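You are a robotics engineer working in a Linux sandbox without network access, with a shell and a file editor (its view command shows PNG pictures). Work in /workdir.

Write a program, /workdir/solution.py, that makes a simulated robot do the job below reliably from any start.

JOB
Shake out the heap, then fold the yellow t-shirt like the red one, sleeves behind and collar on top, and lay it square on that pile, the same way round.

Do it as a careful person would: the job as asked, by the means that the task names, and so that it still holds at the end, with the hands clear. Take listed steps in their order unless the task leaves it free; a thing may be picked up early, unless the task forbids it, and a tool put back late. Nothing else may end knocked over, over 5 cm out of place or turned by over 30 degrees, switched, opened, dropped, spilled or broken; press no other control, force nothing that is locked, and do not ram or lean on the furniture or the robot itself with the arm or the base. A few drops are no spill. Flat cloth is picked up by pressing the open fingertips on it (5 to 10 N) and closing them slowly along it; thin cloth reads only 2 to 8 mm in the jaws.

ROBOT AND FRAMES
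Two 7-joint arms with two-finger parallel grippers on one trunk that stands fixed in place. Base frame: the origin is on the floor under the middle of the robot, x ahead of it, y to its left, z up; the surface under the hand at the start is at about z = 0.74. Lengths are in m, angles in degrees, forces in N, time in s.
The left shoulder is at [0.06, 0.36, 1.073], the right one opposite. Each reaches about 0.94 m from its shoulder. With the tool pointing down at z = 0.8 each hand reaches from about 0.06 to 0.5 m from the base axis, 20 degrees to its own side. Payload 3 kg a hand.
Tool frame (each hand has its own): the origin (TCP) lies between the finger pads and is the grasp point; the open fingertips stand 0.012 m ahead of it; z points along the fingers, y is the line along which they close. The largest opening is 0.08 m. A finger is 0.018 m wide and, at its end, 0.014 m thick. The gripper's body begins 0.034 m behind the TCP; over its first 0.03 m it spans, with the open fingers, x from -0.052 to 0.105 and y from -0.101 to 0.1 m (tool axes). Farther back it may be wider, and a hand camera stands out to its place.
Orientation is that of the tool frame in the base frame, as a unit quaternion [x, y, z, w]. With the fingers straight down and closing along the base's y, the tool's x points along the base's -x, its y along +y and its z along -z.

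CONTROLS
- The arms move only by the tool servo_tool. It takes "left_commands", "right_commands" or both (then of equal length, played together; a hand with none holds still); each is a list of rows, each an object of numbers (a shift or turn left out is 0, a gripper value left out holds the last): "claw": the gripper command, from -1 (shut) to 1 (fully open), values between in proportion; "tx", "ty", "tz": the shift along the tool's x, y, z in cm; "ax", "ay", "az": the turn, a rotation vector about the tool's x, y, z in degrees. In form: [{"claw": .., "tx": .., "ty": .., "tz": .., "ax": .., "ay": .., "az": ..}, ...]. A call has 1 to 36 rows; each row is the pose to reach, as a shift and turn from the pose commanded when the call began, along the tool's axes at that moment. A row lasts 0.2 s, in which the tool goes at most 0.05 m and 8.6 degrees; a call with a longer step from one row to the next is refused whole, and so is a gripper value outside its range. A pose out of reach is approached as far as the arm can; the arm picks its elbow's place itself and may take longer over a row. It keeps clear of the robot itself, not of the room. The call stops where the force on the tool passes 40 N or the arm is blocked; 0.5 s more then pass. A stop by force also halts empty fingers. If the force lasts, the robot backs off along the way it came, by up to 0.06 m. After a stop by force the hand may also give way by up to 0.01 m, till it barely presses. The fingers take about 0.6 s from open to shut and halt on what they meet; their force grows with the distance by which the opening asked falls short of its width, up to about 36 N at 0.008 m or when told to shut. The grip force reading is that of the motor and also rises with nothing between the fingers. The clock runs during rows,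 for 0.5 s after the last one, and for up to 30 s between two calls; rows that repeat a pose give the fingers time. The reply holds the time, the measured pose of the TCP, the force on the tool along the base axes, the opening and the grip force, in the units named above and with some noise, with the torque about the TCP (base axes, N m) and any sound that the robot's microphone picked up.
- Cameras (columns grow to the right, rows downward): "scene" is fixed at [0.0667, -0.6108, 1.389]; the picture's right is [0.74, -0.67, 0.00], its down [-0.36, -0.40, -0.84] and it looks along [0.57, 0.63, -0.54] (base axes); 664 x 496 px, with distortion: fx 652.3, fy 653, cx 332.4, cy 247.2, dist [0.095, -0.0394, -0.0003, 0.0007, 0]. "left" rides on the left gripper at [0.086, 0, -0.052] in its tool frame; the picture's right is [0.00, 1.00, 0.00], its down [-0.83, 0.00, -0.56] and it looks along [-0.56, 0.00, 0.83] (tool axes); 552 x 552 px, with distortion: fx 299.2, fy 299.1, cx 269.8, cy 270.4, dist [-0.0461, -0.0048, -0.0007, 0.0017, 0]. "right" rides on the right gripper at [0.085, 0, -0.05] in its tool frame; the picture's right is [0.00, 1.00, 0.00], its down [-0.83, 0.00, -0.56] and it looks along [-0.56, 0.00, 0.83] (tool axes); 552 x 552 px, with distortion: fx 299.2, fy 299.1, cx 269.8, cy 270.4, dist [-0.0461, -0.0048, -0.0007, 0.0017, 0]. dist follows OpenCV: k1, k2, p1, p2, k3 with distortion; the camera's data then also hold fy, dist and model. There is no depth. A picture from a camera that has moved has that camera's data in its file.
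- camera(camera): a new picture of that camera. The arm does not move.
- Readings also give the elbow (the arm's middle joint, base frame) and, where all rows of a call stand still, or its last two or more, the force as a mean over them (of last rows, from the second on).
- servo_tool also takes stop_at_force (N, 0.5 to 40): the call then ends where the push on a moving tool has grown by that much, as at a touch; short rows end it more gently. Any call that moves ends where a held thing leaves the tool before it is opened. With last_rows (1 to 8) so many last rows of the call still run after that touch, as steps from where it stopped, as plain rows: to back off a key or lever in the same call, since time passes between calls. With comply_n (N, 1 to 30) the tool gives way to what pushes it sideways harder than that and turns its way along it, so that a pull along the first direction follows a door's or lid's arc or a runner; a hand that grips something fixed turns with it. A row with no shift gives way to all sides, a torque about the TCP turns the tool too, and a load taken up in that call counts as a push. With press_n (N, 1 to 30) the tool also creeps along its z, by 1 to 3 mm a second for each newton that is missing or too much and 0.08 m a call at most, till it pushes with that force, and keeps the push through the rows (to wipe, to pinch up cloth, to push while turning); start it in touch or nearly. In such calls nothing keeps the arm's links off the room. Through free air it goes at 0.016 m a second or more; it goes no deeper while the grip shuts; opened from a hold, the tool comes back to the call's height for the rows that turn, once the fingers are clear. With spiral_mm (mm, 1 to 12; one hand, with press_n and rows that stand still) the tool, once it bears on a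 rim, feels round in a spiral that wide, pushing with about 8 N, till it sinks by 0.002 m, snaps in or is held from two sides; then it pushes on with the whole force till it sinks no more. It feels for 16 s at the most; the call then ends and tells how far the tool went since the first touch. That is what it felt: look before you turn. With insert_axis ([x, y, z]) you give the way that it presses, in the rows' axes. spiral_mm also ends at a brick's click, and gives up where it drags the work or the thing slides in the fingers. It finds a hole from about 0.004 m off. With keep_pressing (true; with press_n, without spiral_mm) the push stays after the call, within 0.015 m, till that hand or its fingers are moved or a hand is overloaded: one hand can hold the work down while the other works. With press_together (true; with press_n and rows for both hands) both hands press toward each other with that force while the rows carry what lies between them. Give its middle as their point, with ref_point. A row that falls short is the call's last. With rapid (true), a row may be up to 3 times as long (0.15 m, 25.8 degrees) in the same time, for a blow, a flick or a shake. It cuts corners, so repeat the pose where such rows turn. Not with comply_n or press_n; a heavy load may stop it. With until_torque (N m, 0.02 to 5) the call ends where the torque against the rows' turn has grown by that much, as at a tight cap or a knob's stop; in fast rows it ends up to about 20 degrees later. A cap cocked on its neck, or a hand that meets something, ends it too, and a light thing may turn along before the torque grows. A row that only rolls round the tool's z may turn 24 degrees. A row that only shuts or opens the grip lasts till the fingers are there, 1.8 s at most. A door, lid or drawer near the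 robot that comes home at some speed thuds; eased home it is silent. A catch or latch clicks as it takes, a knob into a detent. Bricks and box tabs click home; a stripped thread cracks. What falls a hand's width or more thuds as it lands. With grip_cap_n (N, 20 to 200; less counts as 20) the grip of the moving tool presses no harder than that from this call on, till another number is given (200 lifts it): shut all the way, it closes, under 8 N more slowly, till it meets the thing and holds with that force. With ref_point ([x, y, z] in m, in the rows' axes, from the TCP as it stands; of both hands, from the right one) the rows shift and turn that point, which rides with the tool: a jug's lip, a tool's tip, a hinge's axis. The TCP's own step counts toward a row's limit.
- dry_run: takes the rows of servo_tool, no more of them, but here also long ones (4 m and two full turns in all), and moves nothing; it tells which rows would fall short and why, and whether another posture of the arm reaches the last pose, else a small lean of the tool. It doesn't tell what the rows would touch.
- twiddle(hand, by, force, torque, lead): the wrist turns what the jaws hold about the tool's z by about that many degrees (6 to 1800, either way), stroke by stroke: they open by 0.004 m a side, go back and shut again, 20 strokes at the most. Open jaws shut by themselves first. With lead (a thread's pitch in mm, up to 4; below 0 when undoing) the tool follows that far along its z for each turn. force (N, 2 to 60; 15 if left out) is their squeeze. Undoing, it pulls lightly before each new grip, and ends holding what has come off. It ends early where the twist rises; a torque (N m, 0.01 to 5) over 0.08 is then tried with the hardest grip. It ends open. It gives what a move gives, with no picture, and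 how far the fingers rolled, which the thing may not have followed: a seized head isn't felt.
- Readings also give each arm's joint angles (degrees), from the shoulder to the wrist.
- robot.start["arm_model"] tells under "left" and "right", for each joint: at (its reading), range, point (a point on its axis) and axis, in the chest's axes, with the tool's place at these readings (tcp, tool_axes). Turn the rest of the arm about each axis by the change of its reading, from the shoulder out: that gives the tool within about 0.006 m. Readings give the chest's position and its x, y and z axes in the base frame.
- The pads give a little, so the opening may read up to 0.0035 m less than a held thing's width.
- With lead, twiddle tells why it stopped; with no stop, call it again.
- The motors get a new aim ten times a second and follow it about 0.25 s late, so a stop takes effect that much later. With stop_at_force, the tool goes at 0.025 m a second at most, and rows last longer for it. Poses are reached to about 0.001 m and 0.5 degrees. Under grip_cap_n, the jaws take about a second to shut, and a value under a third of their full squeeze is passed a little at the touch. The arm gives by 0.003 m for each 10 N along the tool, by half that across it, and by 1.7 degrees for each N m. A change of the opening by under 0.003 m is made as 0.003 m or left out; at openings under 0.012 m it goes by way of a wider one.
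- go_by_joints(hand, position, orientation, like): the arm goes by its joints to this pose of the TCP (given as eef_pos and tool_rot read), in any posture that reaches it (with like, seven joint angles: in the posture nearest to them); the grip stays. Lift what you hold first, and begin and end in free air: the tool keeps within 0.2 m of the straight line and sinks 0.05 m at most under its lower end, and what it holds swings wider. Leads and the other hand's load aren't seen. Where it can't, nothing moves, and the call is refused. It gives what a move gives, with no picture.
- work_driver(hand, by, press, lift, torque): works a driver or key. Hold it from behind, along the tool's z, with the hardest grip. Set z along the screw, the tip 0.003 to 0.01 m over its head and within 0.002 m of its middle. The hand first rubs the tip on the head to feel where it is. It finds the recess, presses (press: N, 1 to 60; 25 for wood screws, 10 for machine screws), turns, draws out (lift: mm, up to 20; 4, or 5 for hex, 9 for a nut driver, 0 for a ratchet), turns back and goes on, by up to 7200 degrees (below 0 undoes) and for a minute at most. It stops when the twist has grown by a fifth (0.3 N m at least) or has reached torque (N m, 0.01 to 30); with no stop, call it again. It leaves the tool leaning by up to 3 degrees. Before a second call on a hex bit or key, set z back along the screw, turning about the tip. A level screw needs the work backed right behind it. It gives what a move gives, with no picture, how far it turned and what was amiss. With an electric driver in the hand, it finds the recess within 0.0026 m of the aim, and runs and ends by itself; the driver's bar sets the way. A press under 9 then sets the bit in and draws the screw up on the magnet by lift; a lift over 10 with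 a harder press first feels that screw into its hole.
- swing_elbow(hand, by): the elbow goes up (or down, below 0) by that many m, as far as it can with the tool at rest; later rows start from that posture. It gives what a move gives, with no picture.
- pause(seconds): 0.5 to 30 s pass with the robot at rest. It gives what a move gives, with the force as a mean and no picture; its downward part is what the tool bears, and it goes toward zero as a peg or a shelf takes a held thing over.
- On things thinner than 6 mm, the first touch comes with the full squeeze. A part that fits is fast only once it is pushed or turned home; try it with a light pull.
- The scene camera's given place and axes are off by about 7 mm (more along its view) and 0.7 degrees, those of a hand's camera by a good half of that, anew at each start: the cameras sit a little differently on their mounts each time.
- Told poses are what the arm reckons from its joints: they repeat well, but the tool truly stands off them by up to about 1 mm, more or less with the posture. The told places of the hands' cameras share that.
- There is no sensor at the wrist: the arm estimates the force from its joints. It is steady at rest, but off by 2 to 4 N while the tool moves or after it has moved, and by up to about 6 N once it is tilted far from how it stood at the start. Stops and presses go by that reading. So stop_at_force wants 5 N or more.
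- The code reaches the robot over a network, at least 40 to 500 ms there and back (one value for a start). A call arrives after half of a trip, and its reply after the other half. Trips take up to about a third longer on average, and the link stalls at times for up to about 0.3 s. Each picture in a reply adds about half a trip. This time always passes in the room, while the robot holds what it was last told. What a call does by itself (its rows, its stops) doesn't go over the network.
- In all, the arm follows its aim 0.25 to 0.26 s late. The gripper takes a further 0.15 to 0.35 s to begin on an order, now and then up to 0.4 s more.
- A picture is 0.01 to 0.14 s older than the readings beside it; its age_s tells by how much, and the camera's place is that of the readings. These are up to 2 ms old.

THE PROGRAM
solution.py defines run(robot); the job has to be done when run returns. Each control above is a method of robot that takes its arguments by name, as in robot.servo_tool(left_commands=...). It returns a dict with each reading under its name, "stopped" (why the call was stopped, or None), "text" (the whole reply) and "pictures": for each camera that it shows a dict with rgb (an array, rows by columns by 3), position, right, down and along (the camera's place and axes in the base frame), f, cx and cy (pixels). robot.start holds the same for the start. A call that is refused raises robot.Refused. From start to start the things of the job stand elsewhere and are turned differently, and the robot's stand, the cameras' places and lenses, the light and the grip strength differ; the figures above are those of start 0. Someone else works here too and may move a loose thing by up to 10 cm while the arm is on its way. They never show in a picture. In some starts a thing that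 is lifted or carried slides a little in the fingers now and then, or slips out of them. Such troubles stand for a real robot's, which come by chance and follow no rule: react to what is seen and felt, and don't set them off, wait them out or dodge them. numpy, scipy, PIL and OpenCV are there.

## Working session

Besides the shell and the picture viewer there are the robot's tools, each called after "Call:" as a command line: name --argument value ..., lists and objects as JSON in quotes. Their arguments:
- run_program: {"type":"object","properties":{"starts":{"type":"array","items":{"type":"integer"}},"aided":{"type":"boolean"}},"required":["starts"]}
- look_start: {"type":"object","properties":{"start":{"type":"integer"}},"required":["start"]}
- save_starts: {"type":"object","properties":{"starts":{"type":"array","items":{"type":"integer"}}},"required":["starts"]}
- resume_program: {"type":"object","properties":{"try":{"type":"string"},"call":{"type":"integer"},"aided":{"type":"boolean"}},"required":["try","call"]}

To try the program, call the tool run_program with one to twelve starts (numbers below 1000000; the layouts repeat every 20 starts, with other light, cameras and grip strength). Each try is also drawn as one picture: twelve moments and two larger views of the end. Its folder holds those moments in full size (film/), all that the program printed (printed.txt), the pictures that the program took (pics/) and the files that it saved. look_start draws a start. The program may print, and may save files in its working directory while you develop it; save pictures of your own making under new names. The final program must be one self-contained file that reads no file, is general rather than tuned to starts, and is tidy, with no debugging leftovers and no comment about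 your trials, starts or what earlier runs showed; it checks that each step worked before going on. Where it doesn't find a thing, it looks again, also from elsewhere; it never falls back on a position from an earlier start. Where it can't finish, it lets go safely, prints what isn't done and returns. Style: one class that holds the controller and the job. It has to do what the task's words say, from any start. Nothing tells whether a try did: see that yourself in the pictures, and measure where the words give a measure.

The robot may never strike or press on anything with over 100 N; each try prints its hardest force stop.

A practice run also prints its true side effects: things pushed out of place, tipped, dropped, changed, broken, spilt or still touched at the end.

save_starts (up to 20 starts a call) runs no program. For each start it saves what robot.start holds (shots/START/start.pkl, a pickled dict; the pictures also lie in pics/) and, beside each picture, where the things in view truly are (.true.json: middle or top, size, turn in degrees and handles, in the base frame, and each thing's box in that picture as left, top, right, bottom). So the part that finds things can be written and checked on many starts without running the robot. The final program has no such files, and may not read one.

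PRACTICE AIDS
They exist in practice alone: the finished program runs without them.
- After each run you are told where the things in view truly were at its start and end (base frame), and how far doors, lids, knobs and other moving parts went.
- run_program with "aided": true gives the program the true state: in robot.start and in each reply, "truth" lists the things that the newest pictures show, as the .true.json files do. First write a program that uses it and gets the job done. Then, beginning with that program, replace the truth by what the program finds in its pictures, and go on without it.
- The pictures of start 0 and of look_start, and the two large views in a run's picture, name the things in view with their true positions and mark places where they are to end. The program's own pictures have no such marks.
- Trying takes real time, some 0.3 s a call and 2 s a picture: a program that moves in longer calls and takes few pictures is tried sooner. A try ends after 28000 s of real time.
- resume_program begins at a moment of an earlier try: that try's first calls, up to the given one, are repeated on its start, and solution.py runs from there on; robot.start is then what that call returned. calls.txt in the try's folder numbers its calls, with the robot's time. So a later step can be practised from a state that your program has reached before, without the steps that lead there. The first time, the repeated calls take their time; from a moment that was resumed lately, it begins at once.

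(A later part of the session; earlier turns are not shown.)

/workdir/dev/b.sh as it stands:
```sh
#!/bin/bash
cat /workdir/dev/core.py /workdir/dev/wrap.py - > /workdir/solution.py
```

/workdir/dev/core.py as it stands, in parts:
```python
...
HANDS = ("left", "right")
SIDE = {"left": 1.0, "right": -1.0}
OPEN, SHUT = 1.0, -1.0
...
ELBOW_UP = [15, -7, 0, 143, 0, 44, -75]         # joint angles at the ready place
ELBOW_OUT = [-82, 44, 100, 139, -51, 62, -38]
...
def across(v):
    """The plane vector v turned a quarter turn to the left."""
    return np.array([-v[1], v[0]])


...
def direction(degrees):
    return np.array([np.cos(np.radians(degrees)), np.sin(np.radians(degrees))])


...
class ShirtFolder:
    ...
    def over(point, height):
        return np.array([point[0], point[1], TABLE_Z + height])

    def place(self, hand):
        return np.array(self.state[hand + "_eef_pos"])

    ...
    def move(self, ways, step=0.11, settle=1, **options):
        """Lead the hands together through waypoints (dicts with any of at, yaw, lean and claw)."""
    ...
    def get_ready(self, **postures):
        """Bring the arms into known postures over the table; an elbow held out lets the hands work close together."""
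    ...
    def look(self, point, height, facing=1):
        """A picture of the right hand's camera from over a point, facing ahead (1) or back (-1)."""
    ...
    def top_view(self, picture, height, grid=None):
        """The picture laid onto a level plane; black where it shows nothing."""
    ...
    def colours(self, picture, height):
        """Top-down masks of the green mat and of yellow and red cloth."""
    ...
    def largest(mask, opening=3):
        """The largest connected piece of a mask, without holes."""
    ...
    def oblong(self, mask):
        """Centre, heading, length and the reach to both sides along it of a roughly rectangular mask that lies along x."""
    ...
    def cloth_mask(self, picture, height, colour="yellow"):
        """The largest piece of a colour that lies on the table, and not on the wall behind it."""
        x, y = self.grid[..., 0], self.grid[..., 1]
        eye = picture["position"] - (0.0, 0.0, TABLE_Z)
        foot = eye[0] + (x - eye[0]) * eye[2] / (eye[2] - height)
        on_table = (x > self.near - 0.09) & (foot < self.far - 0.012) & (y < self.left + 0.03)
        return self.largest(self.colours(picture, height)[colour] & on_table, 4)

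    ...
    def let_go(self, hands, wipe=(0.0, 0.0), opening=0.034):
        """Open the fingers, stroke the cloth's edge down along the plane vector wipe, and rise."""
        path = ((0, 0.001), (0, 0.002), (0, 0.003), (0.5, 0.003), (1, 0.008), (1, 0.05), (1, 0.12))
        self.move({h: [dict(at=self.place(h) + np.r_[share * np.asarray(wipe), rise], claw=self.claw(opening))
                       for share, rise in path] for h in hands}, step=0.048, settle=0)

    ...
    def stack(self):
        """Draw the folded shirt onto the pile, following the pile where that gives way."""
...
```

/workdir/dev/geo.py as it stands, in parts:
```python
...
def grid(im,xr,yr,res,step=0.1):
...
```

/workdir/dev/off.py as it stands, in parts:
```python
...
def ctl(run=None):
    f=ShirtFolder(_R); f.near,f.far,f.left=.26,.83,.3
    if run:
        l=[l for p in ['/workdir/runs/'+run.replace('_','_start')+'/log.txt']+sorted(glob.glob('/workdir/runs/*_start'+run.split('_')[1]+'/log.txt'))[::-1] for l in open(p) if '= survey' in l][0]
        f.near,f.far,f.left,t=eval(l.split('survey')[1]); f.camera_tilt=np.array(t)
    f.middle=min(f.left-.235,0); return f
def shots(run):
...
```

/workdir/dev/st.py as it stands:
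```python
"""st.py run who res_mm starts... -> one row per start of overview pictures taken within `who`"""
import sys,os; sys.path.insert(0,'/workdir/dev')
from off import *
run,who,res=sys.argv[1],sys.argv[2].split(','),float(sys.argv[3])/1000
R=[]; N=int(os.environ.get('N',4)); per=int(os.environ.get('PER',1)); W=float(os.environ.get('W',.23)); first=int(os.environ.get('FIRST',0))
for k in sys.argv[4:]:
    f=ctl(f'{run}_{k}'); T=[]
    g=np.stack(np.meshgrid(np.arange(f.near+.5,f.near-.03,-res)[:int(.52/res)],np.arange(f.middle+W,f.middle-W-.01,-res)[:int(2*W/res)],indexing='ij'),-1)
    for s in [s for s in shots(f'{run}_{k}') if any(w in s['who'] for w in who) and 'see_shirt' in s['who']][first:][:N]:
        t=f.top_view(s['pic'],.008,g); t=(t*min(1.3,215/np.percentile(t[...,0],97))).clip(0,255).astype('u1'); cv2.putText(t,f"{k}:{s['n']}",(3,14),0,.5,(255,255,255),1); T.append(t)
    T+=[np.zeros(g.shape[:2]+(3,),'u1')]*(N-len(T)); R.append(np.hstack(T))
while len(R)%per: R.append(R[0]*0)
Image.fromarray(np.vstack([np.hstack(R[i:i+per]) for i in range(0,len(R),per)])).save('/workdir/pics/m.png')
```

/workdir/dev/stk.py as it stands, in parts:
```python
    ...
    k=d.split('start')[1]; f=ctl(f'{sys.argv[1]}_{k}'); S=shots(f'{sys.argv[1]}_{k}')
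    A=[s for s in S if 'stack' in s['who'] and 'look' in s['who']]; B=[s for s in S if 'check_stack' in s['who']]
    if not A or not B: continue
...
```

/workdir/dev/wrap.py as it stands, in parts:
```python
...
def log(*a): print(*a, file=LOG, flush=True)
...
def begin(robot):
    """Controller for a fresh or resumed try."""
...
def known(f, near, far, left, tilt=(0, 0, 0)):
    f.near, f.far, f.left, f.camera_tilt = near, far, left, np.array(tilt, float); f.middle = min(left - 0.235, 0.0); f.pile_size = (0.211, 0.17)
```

View /workdir/pics/m.png

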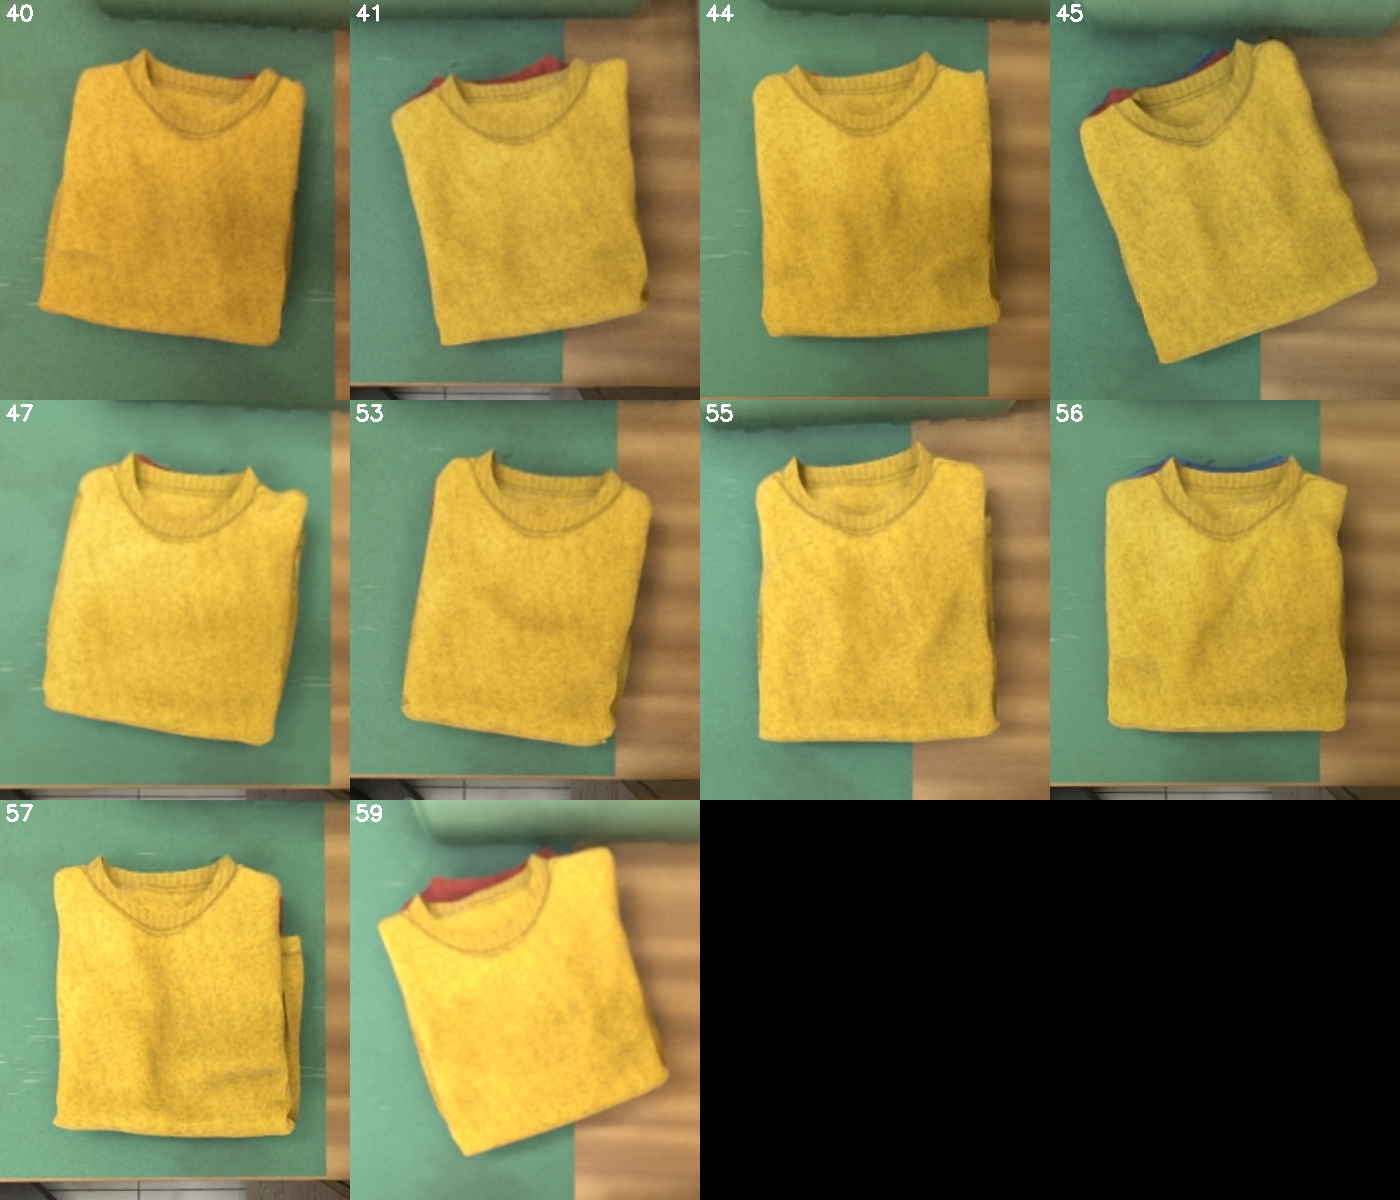

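View /workdir/pics/n.png

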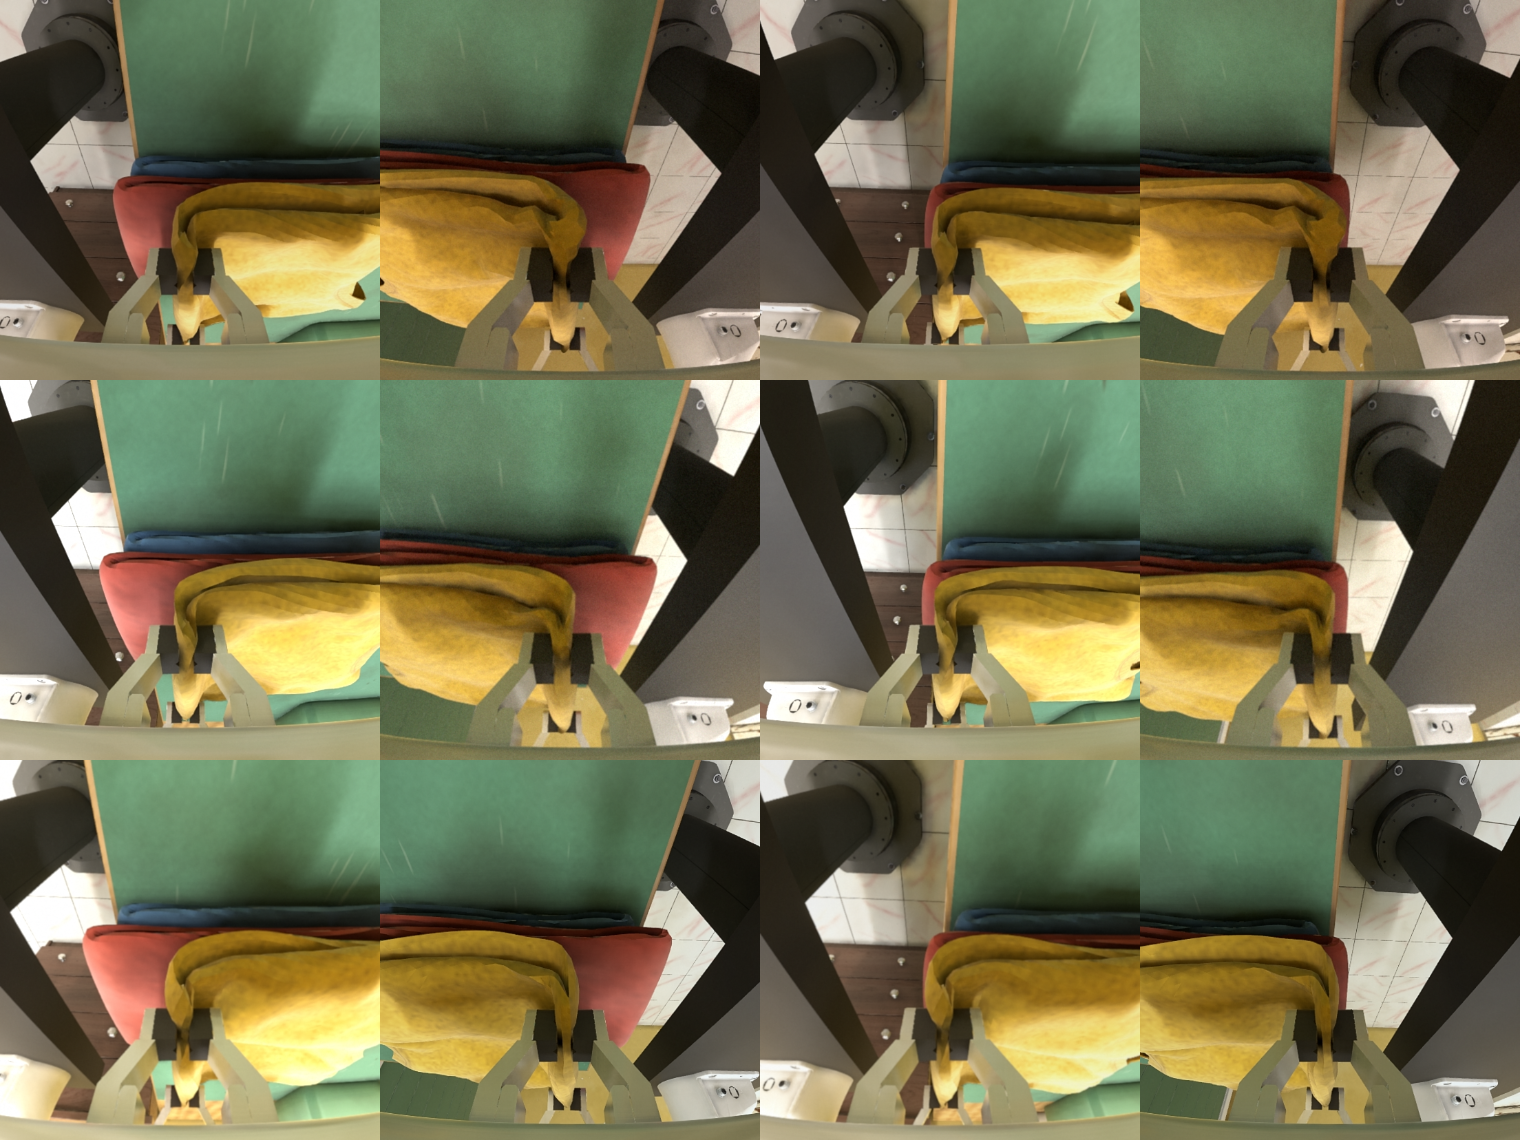

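```bash
cd /workdir && sed -i "s/if 'stack' in s\['who'\] and 'look' in s\['who'\]\]/if ('stack' in s['who'] or 'take_packet' in s['who']) and 'look' in s['who']]/" dev/stk.py && python dev/stk.py 027 | cut -c1-250; awk '/= fetch_pile/{p=1} p{print}' runs/027_start48/log.txt | cut -c1-420 | head -42; echo; grep -h -E 'STOP|REFUSED|reach|has_moved \[' runs/027_start{4[0-7],5*}/log.txt | grep -v pull_taut | cut -c1-300
```

```text
40 pile seen [ 0.411 -0.005] len 0.218 red true None [ 0.405 -0.006  0.771] | packet len 0.229 -> 0.223 hand -108 fold end -128 far end 95 red end 0 aside 1 turn 0.6
41 pile seen [0.411 0.001] len 0.210 red true None [0.403 0.    0.771] | packet len 0.216 -> 0.208 hand -113 fold end -127 far end 81 red end 79 aside -1 turn -2.1
44 pile seen [ 0.423 -0.041] len 0.211 red true None [ 0.414 -0.044  0.771] | packet len 0.237 -> 0.228 hand -111 fold end -132 far end 96 red end 0 aside 1 turn 1.2
45 pile seen [0.373 0.011] len 0.212 red true None [0.36  0.008 0.771] | packet len 0.226 -> 0.225 hand -118 fold end -141 far end 83 red end 84 aside -2 turn 0.1
47 pile seen [ 0.439 -0.083] len 0.208 red true None [ 0.429 -0.086  0.771] | packet len 0.226 -> 0.217 hand -116 fold end -131 far end 86 red end 0 aside 1 turn -0.0
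53 pile seen [ 0.423 -0.006] len 0.213 red true None [ 0.413 -0.007  0.771] | packet len 0.226 -> 0.220 hand -113 fold end -129 far end 91 red end 0 aside -2 turn -1.6
55 pile seen [ 0.376 -0.019] len 0.214 red true None [ 0.365 -0.021  0.771] | packet len 0.236 -> 0.239 hand -114 fold end -135 far end 105 red end 0 aside 1 turn 1.1
56 pile seen [ 0.424 -0.014] len 0.211 red true None [ 0.405 -0.015  0.771] | packet len 0.228 -> 0.226 hand -123 fold end -150 far end 77 red end 0 aside 3 turn 1.9
57 pile seen [ 0.473 -0.045] len 0.211 red true None [ 0.47  -0.045  0.771] | packet len 0.240 -> 0.228 hand -107 fold end -121 far end 106 red end 0 aside 3 turn 3.0
59 pile seen [ 0.436 -0.038] len 0.209 red true None [ 0.43  -0.039  0.771] | packet len 0.215 -> 0.209 hand -121 fold end -130 far end 79 red end 75 aside 7 turn 2.6
  = fetch_pile  None
138 look/see_shirt/take_packet t=278.4 r=1544 L[0.38,0.42,1.1] F[1.2,-1.2,0.8] g80.2 j3,-8 R[0.505,-0.063,1.229] F[0.2,-0.3,-0.6] g80.2 j26,8 
139 CAM 31 right look/see_shirt/take_packet 0.28 top 0.775 [[0.7, -0.004, 0.749], [0.707, -0.05, 0.748], [0.638, -0.044, 0.745], [0.674, -0.06, 0.754]] [0.753, -0.024, 0.742]
140 get_ready/take_packet/stack t=281.1 r=1548 L[0.5,0.239,0.969] F[-0.4,-1.7,0.5] g80.2 j24,-2 R[0.501,-0.238,0.97] F[1.2,0.1,-1.5] g80.2 j21,-1 
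141 get_ready/take_packet/stack t=285.3 r=1552 L[0.499,0.239,0.97] F[-0.5,-0.4,1.0] g80.2 j24,-2 R[0.501,-0.239,0.97] F[-0.6,0.5,-3.3] g80.2 j-82,-50 
142 pinch/take_packet/stack t=286.9 r=1557 L[0.544,0.048,0.778] F[1.6,-0.7,1.3] g36.1 j31,16 R[0.548,-0.091,0.776] F[1.0,0.8,-0.9] g36.5 j-33,-67 
143 CAM 32 left has_moved/pinch/take_packet 0.28 top 0.773 [[0.7, -0.004, 0.749], [0.707, -0.05, 0.748], [0.638, -0.044, 0.745], [0.674, -0.06, 0.754]] [0.753, -0.024, 0.742]
144 pinch/take_packet/stack t=288.8 r=1575 L[0.543,0.048,0.765] F[1.1,-1.1,2.1] g36.1 j30,16 R[0.55,-0.093,0.765] F[0.2,0.5,-1.4] g36.5 j-32,-68 
145 pinch/take_packet/stack t=292.6 r=1618 L[0.559,0.047,0.761] F[-2.2,-0.6,8.5] g6.8 j29,16 R[0.566,-0.091,0.761] F[-4.2,0.5,7.9] g8.4 j-31,-67 
146 stack t=296.1 r=1659 L[0.309,0.04,0.829] F[0.9,-2.0,1.3] g6.8 j43,21 R[0.314,-0.103,0.828] F[1.3,0.7,-1.0] g7.6 j-50,-73 
147 CAM 33 left pile_creep/stack 0.25 top 0.836 [[0.456, -0.008, 0.79], [0.463, -0.059, 0.79], [0.393, -0.054, 0.786], [0.426, -0.071, 0.796]] [0.495, -0.025, 0.767]
148 CAM 34 right pile_creep/stack 0.25 top 0.837 [[0.456, -0.008, 0.79], [0.463, -0.059, 0.79], [0.393, -0.054, 0.786], [0.426, -0.071, 0.796]] [0.495, -0.025, 0.767]
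  = pile_creep  0.014
149 stack t=298.5 r=1687 L[0.264,0.039,0.822] F[1.1,-1.2,0.3] g6.8 j47,23 R[0.27,-0.103,0.822] F[1.0,0.8,-0.8] g7.6 j-56,-89 
150 CAM 35 left pile_creep/stack 0.27 top 0.83 [[0.413, -0.01, 0.79], [0.42, -0.061, 0.79], [0.351, -0.055, 0.786], [0.383, -0.072, 0.797]] [0.463, -0.025, 0.783]
151 CAM 36 right pile_creep/stack 0.27 top 0.83 [[0.413, -0.01, 0.79], [0.42, -0.061, 0.79], [0.351, -0.055, 0.786], [0.383, -0.072, 0.797]] [0.463, -0.025, 0.783]
  = pile_creep  0.003
152 stack t=299.9 r=1703 L[0.25,0.038,0.809] F[0.9,-2.0,0.8] g6.8 j45,27 R[0.257,-0.104,0.808] F[0.2,0.9,0.8] g7.6 j-54,-92 
153 let_go/stack t=301.4 r=1717 L[0.25,0.038,0.816] F[0.9,-1.1,1.0] g39.9 j45,27 R[0.256,-0.104,0.813] F[-0.4,0.4,-1.1] g39.5 j-54,-89  right hand out of reach, approached as far as the arm can: row 5 (row 5: the arm would meet the robot's body; short by 0.003 m and 0.0 degrees)
  = stack  None
154 look/check_stack t=302.8 r=1726 L[0.277,0.114,0.872] F[0.5,-1.3,1.1] g80.2 j41,16 R[0.257,-0.104,0.813] F[0.0,1.7,-0.5] g39.5 j-54,-89  right hand out of reach, approached as far as the arm can: row 1 (row 1: the arm would meet the robot's body; short by 0.025 m and 1.0 degrees)
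155 look/check_stack t=303.7 r=1732 L[0.276,0.114,0.872] F[0.4,-1.3,1.0] g80.2 j41,16 R[0.257,-0.104,0.813] F[-0.1,1.7,-0.3] g39.5 j-54,-89  left hand out of reach, approached as far as the arm can: row 1
156 look/check_stack t=304.6 r=1738 L[0.276,0.114,0.872] F[0.3,-1.4,1.0] g80.2 j41,16 R[0.257,-0.104,0.813] F[0.0,1.6,-0.5] g39.5 j-54,-89  right hand out of reach, approached as far as the arm can: row 1
157 look/check_stack t=305.3 r=1743 L[0.302,0.191,0.93] F[1.1,-1.7,0.9] g80.2 j30,8 R[0.257,-0.104,0.813] F[0.4,1.8,-0.3] g39.5 j-54,-89  right hand out of reach, approached as far as the arm can: row 1 (row 1: the arm would meet the robot's body; short by 0.032 m and 2.0 degrees)
  ! check_stack a move was cut short
158 look/uncover_pile/restore_pile t=306.1 r=1749 L[0.328,0.266,0.987] F[-0.5,-0.4,0.8] g80.2 j20,1 R[0.257,-0.105,0.813] F[-1.5,1.6,-1.0] g39.5 j-54,-89  right hand out of reach, approached as far as the arm can: row 1 (row 1: the arm would meet the robot's body; short by 0.042 m and 2.0 degrees)
159 look/uncover_pile/restore_pile t=307.0 r=1754 L[0.328,0.266,0.987] F[0.0,0.3,0.9] g80.2 j19,0 R[0.257,-0.104,0.813] F[-1.8,1.7,-0.2] g39.5 j-54,-89  left hand out of reach, approached as far as the arm can: row 1
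160 look/uncover_pile/restore_pile t=307.9 r=1760 L[0.328,0.266,0.987] F[0.0,0.3,1.0] g80.2 j19,0 R[0.257,-0.104,0.813] F[-1.7,1.6,-0.4] g39.5 j-54,-89  right hand out of reach, approached as far as the arm can: row 1
161 look/uncover_pile/restore_pile t=308.7 r=1765 L[0.354,0.343,1.043] F[1.0,-0.8,0.3] g80.2 j10,-5 R[0.257,-0.104,0.813] F[-0.7,2.7,-0.9] g39.5 j-54,-89  right hand out of reach, approached as far as the arm can: row 1 (row 1: the arm would meet the robot's body; short by 0.064 m and 2.0 degrees)
  ! uncover_pile a move was cut short
  ! restore_pile a move was cut short
162 look/uncover_pile/restore_pile t=309.6 r=1773 L[0.367,0.382,1.072] F[0.1,-0.2,0.3] g80.2 j6,-7 R[0.257,-0.104,0.813] F[-0.8,2.4,-0.4] g39.5 j-54,-89  right hand out of reach, approached as far as the arm can: row 1 (row 1: the arm would meet the robot's body; short by 0.064 m and 2.0 degrees)
163 look/uncover_pile/restore_pile t=310.5 r=1778 L[0.367,0.382,1.072] F[0.5,-0.1,0.2] g80.2 j6,-7 R[0.257,-0.104,0.813] F[-0.9,2.4,-0.4] g39.5 j-54,-89  left hand out of reach, approached as far as the arm can: row 1
164 look/uncover_pile/restore_pile t=311.4 r=1784 L[0.367,0.382,1.072] F[0.5,-0.1,0.3] g80.2 j6,-7 R[0.257,-0.104,0.813] F[-0.8,2.4,-0.5] g39.5 j-54,-89  right hand out of reach, approached as far as the arm can: row 1
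165 look/uncover_pile/restore_pile t=312.2 r=1789 L[0.374,0.401,1.086] F[1.5,-0.6,0.1] g80.2 j5,-8 R[0.257,-0.104,0.813] F[-0.8,2.4,-0.6] g39.5 j-54,-89  right hand out of reach, approached as far as the arm can: row 1 (row 1: the arm would meet the robot's body; short by 0.064 m and 2.0 degrees)
  ! uncover_pile a move was cut short
  ! restore_pile a move was cut short
166 look/uncover_pile/restore_pile t=313.0 r=1794 L[0.377,0.41,1.093] F[-0.1,0.1,0.3] g80.2 j4,-8 R[0.257,-0.104,0.813] F[-0.9,2.1,-0.1] g39.5 j-54,-89  right hand out of reach, approached as far as the arm can: row 1 (row 1: the arm would meet the robot's body; short by 0.064 m and 2.0 degrees)
167 look/uncover_pile/restore_pile t=313.9 r=1799 L[0.376,0.41,1.093] F[-0.3,-0.1,0.5] g80.2 j4,-8 R[0.257,-0.104,0.813] F[-1.0,2.2,0.0] g39.5 j-54,-89  left hand out of reach, approached as far as the arm can: row 1
168 look/uncover_pile/restore_pile t=314.8 r=1805 L[0.376,0.41,1.093] F[-0.3,0.0,0.5] g80.2 j4,-8 R[0.257,-0.104,0.813] F[-1.0,2.2,0.0] g39.5 j-54,-89  right hand out of reach, approached as far as the arm can: row 1
169 look/uncover_pile/restore_pile t=315.5 r=1810 L[0.378,0.415,1.096] F[0.2,-0.3,0.4] g80.2 j4,-9 R[0.257,-0.104,0.813] F[-0.9,2.2,-0.1] g39.5 j-54,-89  right hand out of reach, approached as far as the arm can: row 1 (row 1: the arm would meet the robot's body; short by 0.064 m and 2.0 degrees)
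  ! uncover_pile a move was cut short

149 push_pile/slide_pile/restore_pile t=310.4 r=1679 R[0.393,-0.262,0.759] F[2.0,2.3,-0.1] g80.1 j14,-65 STOP stopped in row 30 (right hand): the force on the tool passed its limit at 40 N (the readings are from after the stop); the command
156 push_pile/slide_pile/restore_pile t=320.9 r=1708 R[0.416,-0.314,0.757] F[1.4,0.8,-0.5] g80.1 j9,-69 STOP stopped in row 7 (right hand): the force on the tool passed its limit at 40 N (the readings are from after the stop); the commande
```

```bash
cd /workdir && grep -E '^  [=!]' runs/027_start54/log.txt | cut -c1-200; awk '/= check_stack/{p=1} p{print}' runs/027_start55/log.txt | cut -c1-200 | head -40;  N=2 PER=4 W=0.16 python dev/st.py 027 fold_across 1.7 40 41 44 45 47 48 53 54 55 56 57 59
```

```text
  = survey  [0.261,0.831,0.260,[0.002,0.003,0.0]]
  = restore_pile  None
  = flat_shirt  None
  = find_hem  None
  = pull_taut  0.498
  = spread [inward] [[0.321,0.231],[0.322,-0.269]]
  = flat_shirt  None
  = find_hem  [{at=[0.538,-0.194] sharp=0.435},{at=[0.558,0.104] sharp=0.582}]
  = pull_taut  0.303
  = spread [outward] [[0.705,0.152],[0.705,-0.153]]
  = flat_shirt  {neck=[0.286,-0.009] axis=[1.0,-0.017] length=0.409}
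  = neckline  0.010
  = lay_flat  {neck=[0.286,-0.009] axis=[1.0,-0.017] length=0.409 turned=False}
  = fold_sides  None
  ! check_shape the fold is not square
  ! fold_across the fold is not square
  = uncover_pile  None
  = restore_pile  None
  = flat_shirt  None
  = find_hem  None
  = pull_taut  0.440
  = spread [inward] [[0.323,0.22],[0.322,-0.219]]
  = flat_shirt  None
  = find_hem  None
  = pull_taut  0.475
  = spread [inward] [[0.321,0.228],[0.322,-0.245]]
  = flat_shirt  None
  = find_hem  None
  = pull_taut  0.447
  = spread [inward] [[0.323,0.224],[0.323,-0.224]]
  = flat_shirt  None
  = find_hem  [{at=[0.596,-0.154] sharp=0.678},{at=[0.632,0.158] sharp=0.678}]
  = pull_taut  0.304
  = spread [outward] [[0.706,0.15],[0.704,-0.151]]
  = flat_shirt  {neck=[0.269,0.01] axis=[0.999,-0.044] length=0.423}
  = neckline  0.013
  = lay_flat  {neck=[0.269,0.01] axis=[0.999,-0.044] length=0.423 turned=False}
  = fold_sides  None
  = check_shape  {centre=[0.489,0.001] heading=-2.720 length=0.431 limits=101,95,90,92,95,91,89,84|91,97,95,96,96,93,87,81 mask=mask}
  = check_shape  {centre=[0.618,-0.004] heading=-0.684 length=0.213 limits=95,93,91,92,92,92,92,90|95,93,93,92,92,92,90,92 mask=mask}
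  = fold_across  {centre=[0.618,-0.004] heading=-0.684 length=0.213 limits=95,93,91,92,92,92,92,90|95,93,93,92,92,92,90,92 mask=mask}
  = fetch_pile  None
  = check_stack  None
142 get_ready/slide_pile/restore_pile t=295.1 r=1587 R[0.499,-0.239,0.968] F[1.1,0.0,0.1] g80.1 j-20,8 
143 get_ready/slide_pile/restore_pile t=297.1 r=1589 L[0.38,0.42,1.101] F[0.9,-0.2,-0.4] g80.1 j-5,-4 R[0.5,-0.239,0.97] F[1.2,0.5,-0.5] g80.1 j16,-0 
144 look/see_pile/slide_pile t=299.3 r=1591 L[0.38,0.42,1.1] F[0.6,1.1,0.2] g80.1 j-5,-4 R[0.363,-0.021,1.101] F[-0.2,1.2,-0.4] g80.1 j21,15 
145 CAM 36 right look/see_pile/slide_pile 0.29 top 0.82 [[0.416, 0.002, 0.793], [0.413, -0.045, 0.789], [0.375, -0.064, 0.798], [0.359, -0.004, 0.787]] [0.471, -0.003, 0.783]
146 push_pile/slide_pile/restore_pile t=301.7 r=1594 R[0.356,0.117,0.829] F[1.8,0.6,0.7] g80.1 j38,-31 
147 CAM 37 right has_moved/push_pile/slide_pile 0.29 top 0.82 [[0.416, 0.002, 0.793], [0.413, -0.045, 0.789], [0.375, -0.064, 0.798], [0.359, -0.004, 0.787]] [0.471, -0.003, 0.783]
148 push_pile/slide_pile/restore_pile t=303.9 r=1597 R[0.355,0.101,0.756] F[0.5,1.7,1.4] g80.1 j38,-36 
149 push_pile/slide_pile/restore_pile t=310.4 r=1679 R[0.393,-0.262,0.759] F[2.0,2.3,-0.1] g80.1 j14,-65 STOP stopped in row 30 (right hand): the force on the tool passed its limit at 40 N (the readin
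150 push_pile/slide_pile/restore_pile t=312.1 r=1681 R[0.387,-0.232,0.909] F[1.1,-0.1,1.8] g80.1 j16,-32 
151 look/see_pile/slide_pile t=314.3 r=1684 L[0.38,0.42,1.1] F[-0.8,-0.2,0.4] g80.1 j-5,-4 R[0.414,-0.37,1.101] F[1.3,-1.6,1.0] g80.1 j-3,-0 
152 CAM 38 right look/see_pile/slide_pile 0.3 top 0.82 [[0.472, -0.335, 0.792], [0.476, -0.382, 0.788], [0.441, -0.407, 0.798], [0.417, -0.348, 0.787]] [0.527, -0.334, 0.783]
153 push_pile/slide_pile/restore_pile t=316.7 r=1687 R[0.399,-0.229,0.829] F[0.3,1.9,-0.1] g80.1 j13,-47 
154 CAM 39 right has_moved/push_pile/slide_pile 0.3 top 0.82 [[0.472, -0.335, 0.792], [0.476, -0.382, 0.788], [0.441, -0.407, 0.798], [0.417, -0.348, 0.787]] [0.527, -0.334, 0.783]
155 push_pile/slide_pile/restore_pile t=318.9 r=1690 R[0.402,-0.247,0.757] F[1.1,1.8,0.2] g80.1 j14,-63 
156 push_pile/slide_pile/restore_pile t=320.9 r=1708 R[0.416,-0.314,0.757] F[1.4,0.8,-0.5] g80.1 j9,-69 STOP stopped in row 7 (right hand): the force on the tool passed its limit at 40 N (the readings
157 push_pile/slide_pile/restore_pile t=322.4 r=1709 R[0.41,-0.285,0.906] F[1.4,1.3,0.2] g80.1 j11,-36 
158 look/see_pile/slide_pile t=324.4 r=1711 L[0.38,0.42,1.1] F[-2.3,-0.5,0.2] g80.1 j-5,-4 R[0.432,-0.423,1.101] F[0.4,-0.2,0.1] g80.1 j-6,-3 
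159 CAM 40 right look/see_pile/slide_pile 0.29 top 0.82 [[0.482, -0.393, 0.793], [0.483, -0.44, 0.788], [0.447, -0.462, 0.798], [0.426, -0.403, 0.787]] [0.537, -0.394, 0.783]
160 push_pile/slide_pile/restore_pile t=326.9 r=1715 R[0.412,-0.285,0.83] F[1.5,0.8,0.0] g80.1 j8,-51 
161 CAM 41 right has_moved/push_pile/slide_pile 0.29 top 0.82 [[0.482, -0.393, 0.793], [0.483, -0.44, 0.788], [0.447, -0.462, 0.798], [0.426, -0.403, 0.787]] [0.537, -0.394, 0.783]
162 push_pile/slide_pile/restore_pile t=329.0 r=1718 R[0.415,-0.3,0.756] F[1.8,1.5,0.2] g80.1 j8,-67 
163 push_pile/slide_pile/restore_pile t=333.5 r=1763 R[0.446,-0.516,0.756] F[-1.1,3.1,0.0] g80.1 j-8,-84 
164 push_pile/slide_pile/restore_pile t=335.8 r=1765 R[0.447,-0.487,0.906] F[-0.5,1.3,0.9] g80.1 j-7,-52 
165 look/see_pile/slide_pile t=338.6 r=1769 L[0.38,0.42,1.1] F[0.1,0.1,0.2] g80.1 j-5,-4 R[0.45,-0.625,1.1] F[0.6,0.3,1.2] g80.1 j-15,-10 
166 CAM 42 right look/see_pile/slide_pile 0.29 top 0.82 [[0.506, -0.6, 0.792], [0.502, -0.646, 0.788], [0.464, -0.665, 0.798], [0.449, -0.604, 0.787]] [0.56, -0.606, 0.783]
  = restore_pile  None
167 look/check_stack t=340.2 r=1771 L[0.38,0.42,1.1] F[0.0,0.8,0.1] g80.1 j-5,-4 R[0.452,-0.621,1.1] F[0.2,0.5,0.9] g80.1 j-15,-9 
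168 CAM 43 right look/check_stack 0.29 top 0.82 [[0.506, -0.6, 0.792], [0.502, -0.646, 0.788], [0.464, -0.665, 0.798], [0.449, -0.604, 0.787]] [0.56, -0.606, 0.783]
  = check_shape  {centre=[0.452,-0.62] heading=1.112 length=0.234 limits=96,95,95,92,90,89,91,93|94,95,93,92,92,93,93,87 mask=mask}
  = neckline  0.115
  = check_stack  None
169  t=342.3 r=1774 L[0.38,0.42,1.1] F[0.3,1.1,0.3] g80.1 j-4,-4 R[0.378,-0.42,1.1] F[0.1,0.2,-0.6] g80.1 j-2,-6 
```

View /workdir/pics/m.png

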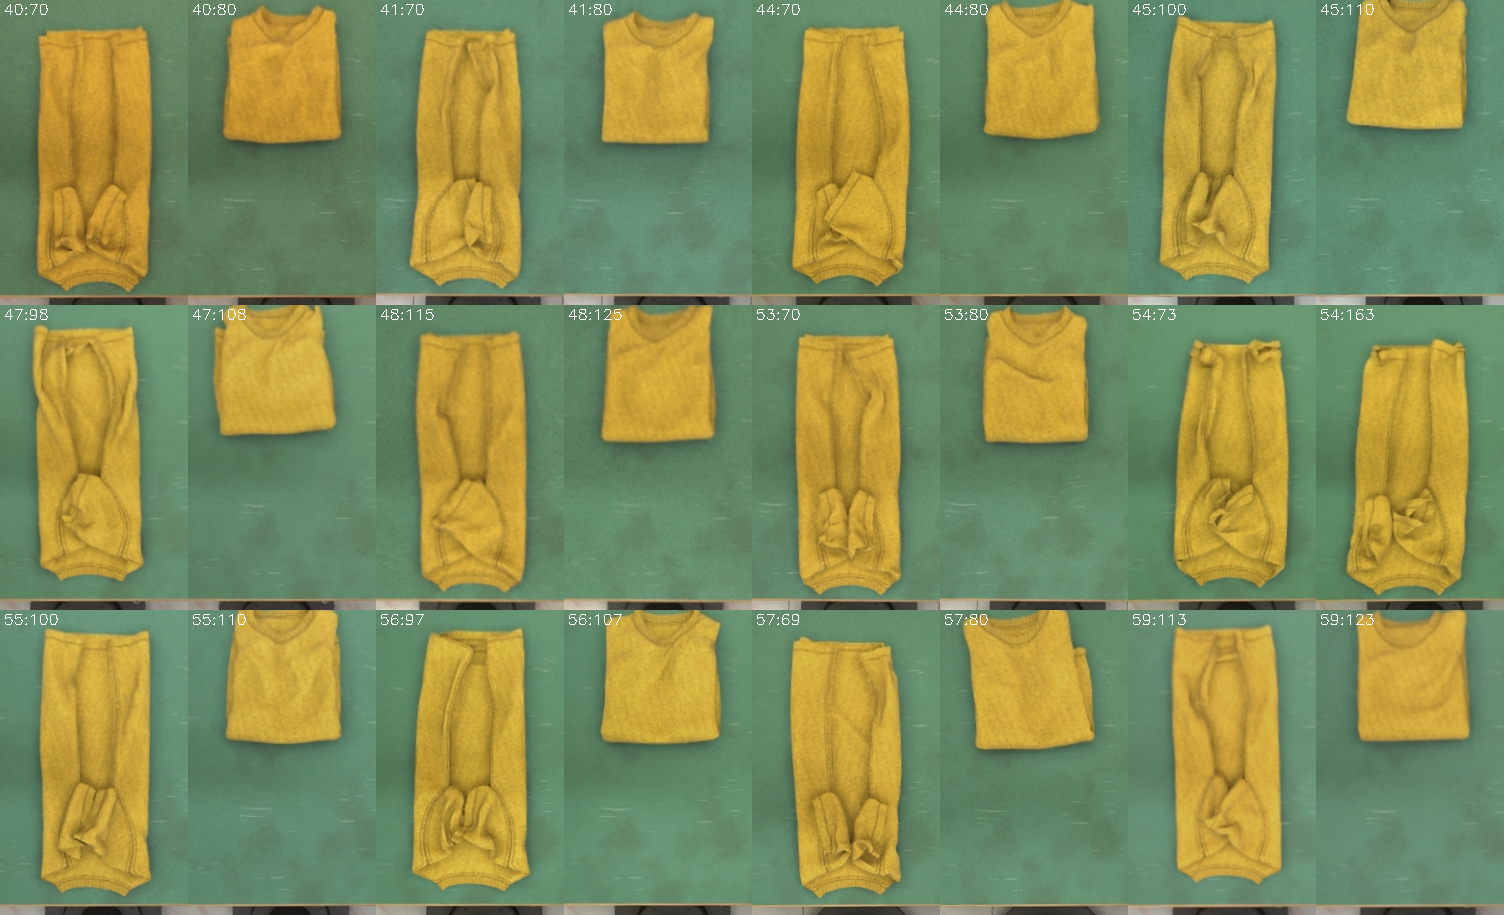

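```bash
cd /workdir && grep -h 'lay_flat  {' runs/02[367]_*/log.txt | grep -o 'length=[0-9.]*' | sort | uniq -c | tr '\n' ' '; python - <<'EOF'
import sys,glob,re; sys.path.insert(0,'/workdir/dev')
from off import *
print()
for d in sorted(glob.glob('/workdir/runs/027_start*')):
    k=d.split('start')[1]; S=shots('027_'+k); f=ctl('027_'+k)
    C=[s for s in S if 'pile_creep' in s['who']][:2]
    if not C: continue
    red=[o for o in C[0]['truth'] if 'red' in o['name']][0]; way=direction(red['yaw']+90); out=[]
    for col,h in (('pink',.034),('red',.034),('red',.04)):
        for s in C:
            e=f.grid[f.largest(f.colours(s['pic'],h)[col])]; out.append(round(1000*np.percentile((red['centre'][:2]-e)@way,99)))
    print(k,out,len(e))
T=[]
for run in('026_36','027_54'):
    f=ctl(run); f.pile_size=(.21,.17); S=shots(run)
    s=[s for s in S if 'fold_across' in s['who']][0]; o=f.oblong(f.cloth_mask(s['pic'],.012)); print(run,o['length'],(o['limits'].T*1000).round())
    for s in [s for s in S if 'lay_flat' in s['who'] and 'see_shirt' in s['who'] and s['n']<95][-2:] if run=='026_36' else [s for s in S if 'lay_flat' in s['who'] and 'see_shirt' in s['who']][1:3]:
        g=np.stack(np.meshgrid(np.linspace(f.near+.5,f.near-.03,420),np.linspace(.24,-.28,400),indexing='ij'),-1)
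        T.append(f.top_view(s['pic'],.005,g).clip(0,255).astype('u1'))
Image.fromarray(np.hstack(T)).save('/workdir/pics/m.png')
EOF
```

```text
      1 length=0.408       1 length=0.409       1 length=0.414       1 length=0.416       1 length=0.417       1 length=0.419       1 length=0.421       2 length=0.423       1 length=0.425       4 length=0.426       2 length=0.427       3 length=0.428       3 length=0.430       1 length=0.431       2 length=0.432       2 length=0.433       2 length=0.434       1 length=0.435       2 length=0.438       1 length=0.439       2 length=0.440       1 length=0.443       1 length=0.445 
40 [108, 108, 101, 106, 99, 102] 857
41 [109, 107, 100, 100, 98, 98] 662
44 [109, 105, 103, 100, 99, 97] 928
45 [106, 111, 98, 103, 95, 99] 451
47 [108, 103, 98, 97, 95, 94] 813
48 [107, 106, 100, 100, 96, 97] 911
53 [111, 105, 102, 100, 100, 96] 634
55 [102, 112, 94, 106, 92, 102] 807
56 [112, 107, 100, 100, 97, 96] 766
57 [114, 106, 105, 99, 103, 96] 512
59 [135, 105, 108, 99, 104, 95] 883
026_36 0.432199932990848 [[96. 96. 92. 91. 95. 95. 95. 92. 90. 88. 86. 85. 81. 77. 73.]
 [94. 94. 94. 93. 95. 95. 93. 94. 92. 90. 88. 85. 81. 77. 69.]]
027_54 0.4128305822808013 [[92. 95. 94. 96. 95. 94. 93. 93. 92. 91. 89. 86. 85. 80. 76.]
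 [93. 95. 94. 95. 93. 92. 95. 93. 94. 91. 90. 86. 83. 80. 76.]]
```

View /workdir/pics/m.png

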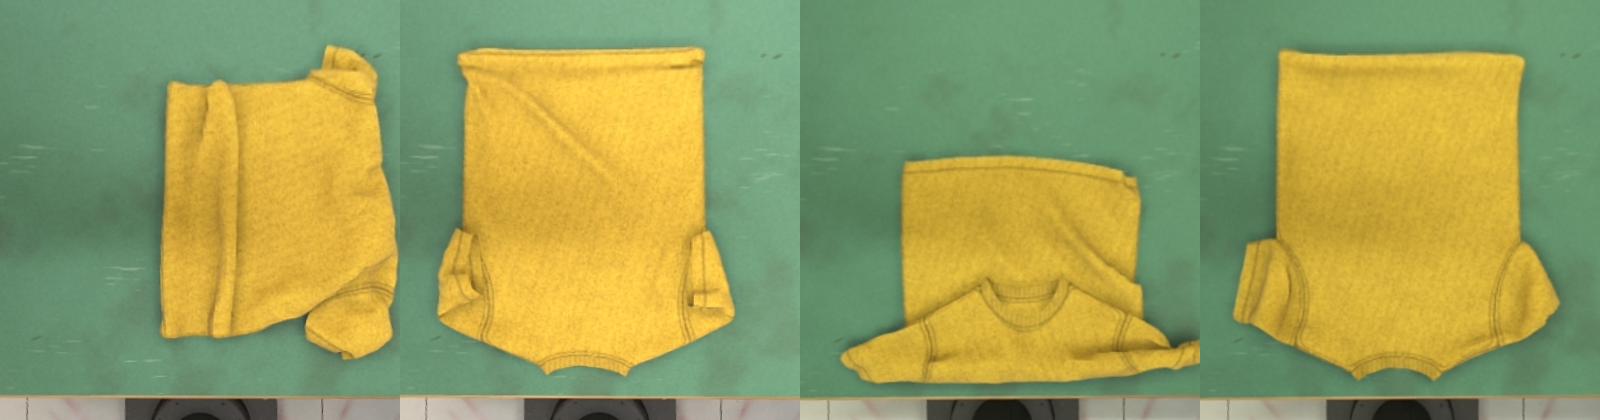

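```bash
cd /workdir && for r in 026 027; do for d in runs/${r}_start*; do echo -n "${d##*t}: "; grep -E '= check_shape' $d/log.txt | head -3 | grep -o 'length=[0-9.]*' | cut -d= -f2 | tr '\n' ' '; echo -n ' | '; done; echo; done
dev/b.sh <<'EOF'
def run(robot):
    px, f = begin(robot); known(f, 0.265, 0.835, 0.211)
    def pose(h, x, y, z, lean, a=0.0):
        return dict(at=f.over(np.array([x, y]) + SIDE[h] * 0.072 * across(direction(a)), z), yaw=a - SIDE[h] * 90.0, lean=(lean, -SIDE[h] * 8.0), claw=OPEN)
    for x, y, lean, a in ((0.25, -0.032, -7, 0), (0.235, -0.09, -7, -8), (0.235, 0.02, -7, 8), (0.235, -0.032, -7, 0), (0.25, -0.032, 0, 0)):
        log('TRY', x, y, lean, a)
        f.get_ready(left=ELBOW_UP, right=ELBOW_OUT)
        ok = f.move({h: [pose(h, 0.55, y, 0.18, 0, a), pose(h, 0.55, y, 0.11, 0, a)] for h in HANDS})
        ok = ok and f.move({h: [pose(h, 0.36, y, 0.107, lean, a), pose(h, x + 0.04, y, 0.09, lean, a), pose(h, x, y, 0.068, lean, a)] for h in HANDS}, step=0.03)
        f.let_go(HANDS, opening=0.04)
        log('RESULT', ok, f.place('right'), f.state['right_joint angles'], f.state['right_elbow'])
        if f.place('right')[2] < 0.9:
            r = f.move({h: [dict(at=f.place(h) + [0.02, 0, 0.02]), dict(at=f.place(h) + [0.1, 0, 0.1])] for h in HANDS}, step=0.03)
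            log('ESCAPE diagonal', r)
            if not r: log('ESCAPE ahead', f.move({h: [dict(at=f.place(h) + [0.1, 0, 0.0])] for h in HANDS}, step=0.03))
        try: f.look((x + 0.11, y), 0.36)
        except RuntimeError as e: log('LOOK', e)
EOF
```

```text
22: 0.436 0.228 0.218  | 23: 0.433 0.223 0.208  | 25: 0.429 0.217 0.209  | 26: 0.439 0.230 0.215  | 27: 0.442 0.228 0.220  | 28: 0.432 0.225  | 29: 0.431 0.211 0.208  | 30: 0.441 0.221 0.213  | 31: 0.437 0.215 0.210  | 32: 0.434 0.224 0.218  | 36: 0.428 0.212  | 38: 0.440 0.227 0.216  | 
40: 0.444 0.226 0.222  | 41: 0.434 0.214 0.208  | 44: 0.437 0.234 0.228  | 45: 0.441 0.223 0.225  | 47: 0.433 0.223 0.216  | 48: 0.436 0.228  | 53: 0.438 0.224 0.220  | 54: 0.431 0.213  | 55: 0.446 0.233 0.238  | 56: 0.439 0.225 0.226  | 57: 0.437 0.238 0.228  | 59: 0.430 0.213 0.208  | 
```

Call:
run_program --starts '[8]' --aided true

```text
start 8: the program ran to its end; ended at 74 s after 36 calls; force stops 0; side effects: none; picture: runs/028_start8/film.png
truly, at the start (base frame, m): yellow t-shirt middle [0.474, -0.199, 0.772], its own corners (two of the hem, then the upper outer ends) [[0.553, -0.194, 0.741], [0.481, -0.204, 0.741], [0.425, -0.101, 0.741], [0.529, -0.276, 0.741]], the middle of its top edge [0.39, -0.177, 0.745], 20% lying open; folded red t-shirt middle [0.414, -0.604, 0.771], turned -79.0 degrees; folded blue t-shirt middle [0.425, -0.592, 0.75], turned -82.0 degrees; green washing tub middle [0.722, -0.561, 0.782], turned -89.0 degrees
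truly, at the end (base frame, m): yellow t-shirt middle [0.473, -0.2, 0.771], its own corners (two of the hem, then the upper outer ends) [[0.553, -0.194, 0.741], [0.481, -0.204, 0.741], [0.425, -0.101, 0.741], [0.529, -0.276, 0.741]], the middle of its top edge [0.39, -0.177, 0.745], 20% lying open
```

```bash
cd /workdir && grep -E 'TRY|RESULT|ESCAPE|LOOK|reach|STOP' runs/028_start8/log.txt | cut -c1-330
```

```text
TRY 0.25 -0.032 -7 0
5 let_go t=13.1 r=12 L[0.25,0.04,0.858] F[1.3,0.0,0.6] g40.0 j29,34 R[0.25,-0.104,0.816] F[-0.2,-1.2,0.3] g40.0 j-60,-90  right hand out of reach, approached as far as the arm can: row 6 (row 6: the arm would meet the robot's body; short by 0.042 m and 1.0 degrees)
RESULT True [ 0.2495 -0.1045  0.8161] [-59.7, 77.0, 77.2, 161.7, -90.5, 65.5, 9.1] [0.287, -0.5889, 1.1271]
ESCAPE diagonal True
TRY 0.235 -0.09 -7 -8
RESULT True [ 0.2262 -0.1617  0.9289] [-82.6, 48.8, 118.5, 166.0, -33.2, 66.3, -8.8] [0.159, -0.561, 1.311]
TRY 0.235 0.02 -7 8
RESULT True [ 0.2447 -0.052   0.9283] [-62.7, 45.0, 107.5, 161.1, -48.4, 44.6, -9.4] [0.2241, -0.507, 1.3141]
TRY 0.235 -0.032 -7 0
25 let_go t=52.7 r=54 L[0.235,0.041,0.815] F[-0.7,1.3,1.9] g40.0 j16,28 R[0.235,-0.103,0.808] F[0.3,-0.9,1.8] g40.0 j-56,-89  right hand out of reach, approached as far as the arm can: row 5 (row 5: the arm would meet the robot's body; short by 0.007 m and 1.0 degrees)
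RESULT True [ 0.2354 -0.1032  0.8083] [-56.3, 73.5, 76.1, 161.8, -89.4, 63.3, 11.9] [0.298, -0.572, 1.1441]
ESCAPE diagonal True
TRY 0.25 -0.032 0 0
RESULT True [ 0.2508 -0.1039  0.9275] [-80.6, 41.7, 121.2, 167.1, -43.5, 46.2, -8.7] [0.159, -0.524, 1.3371]
```

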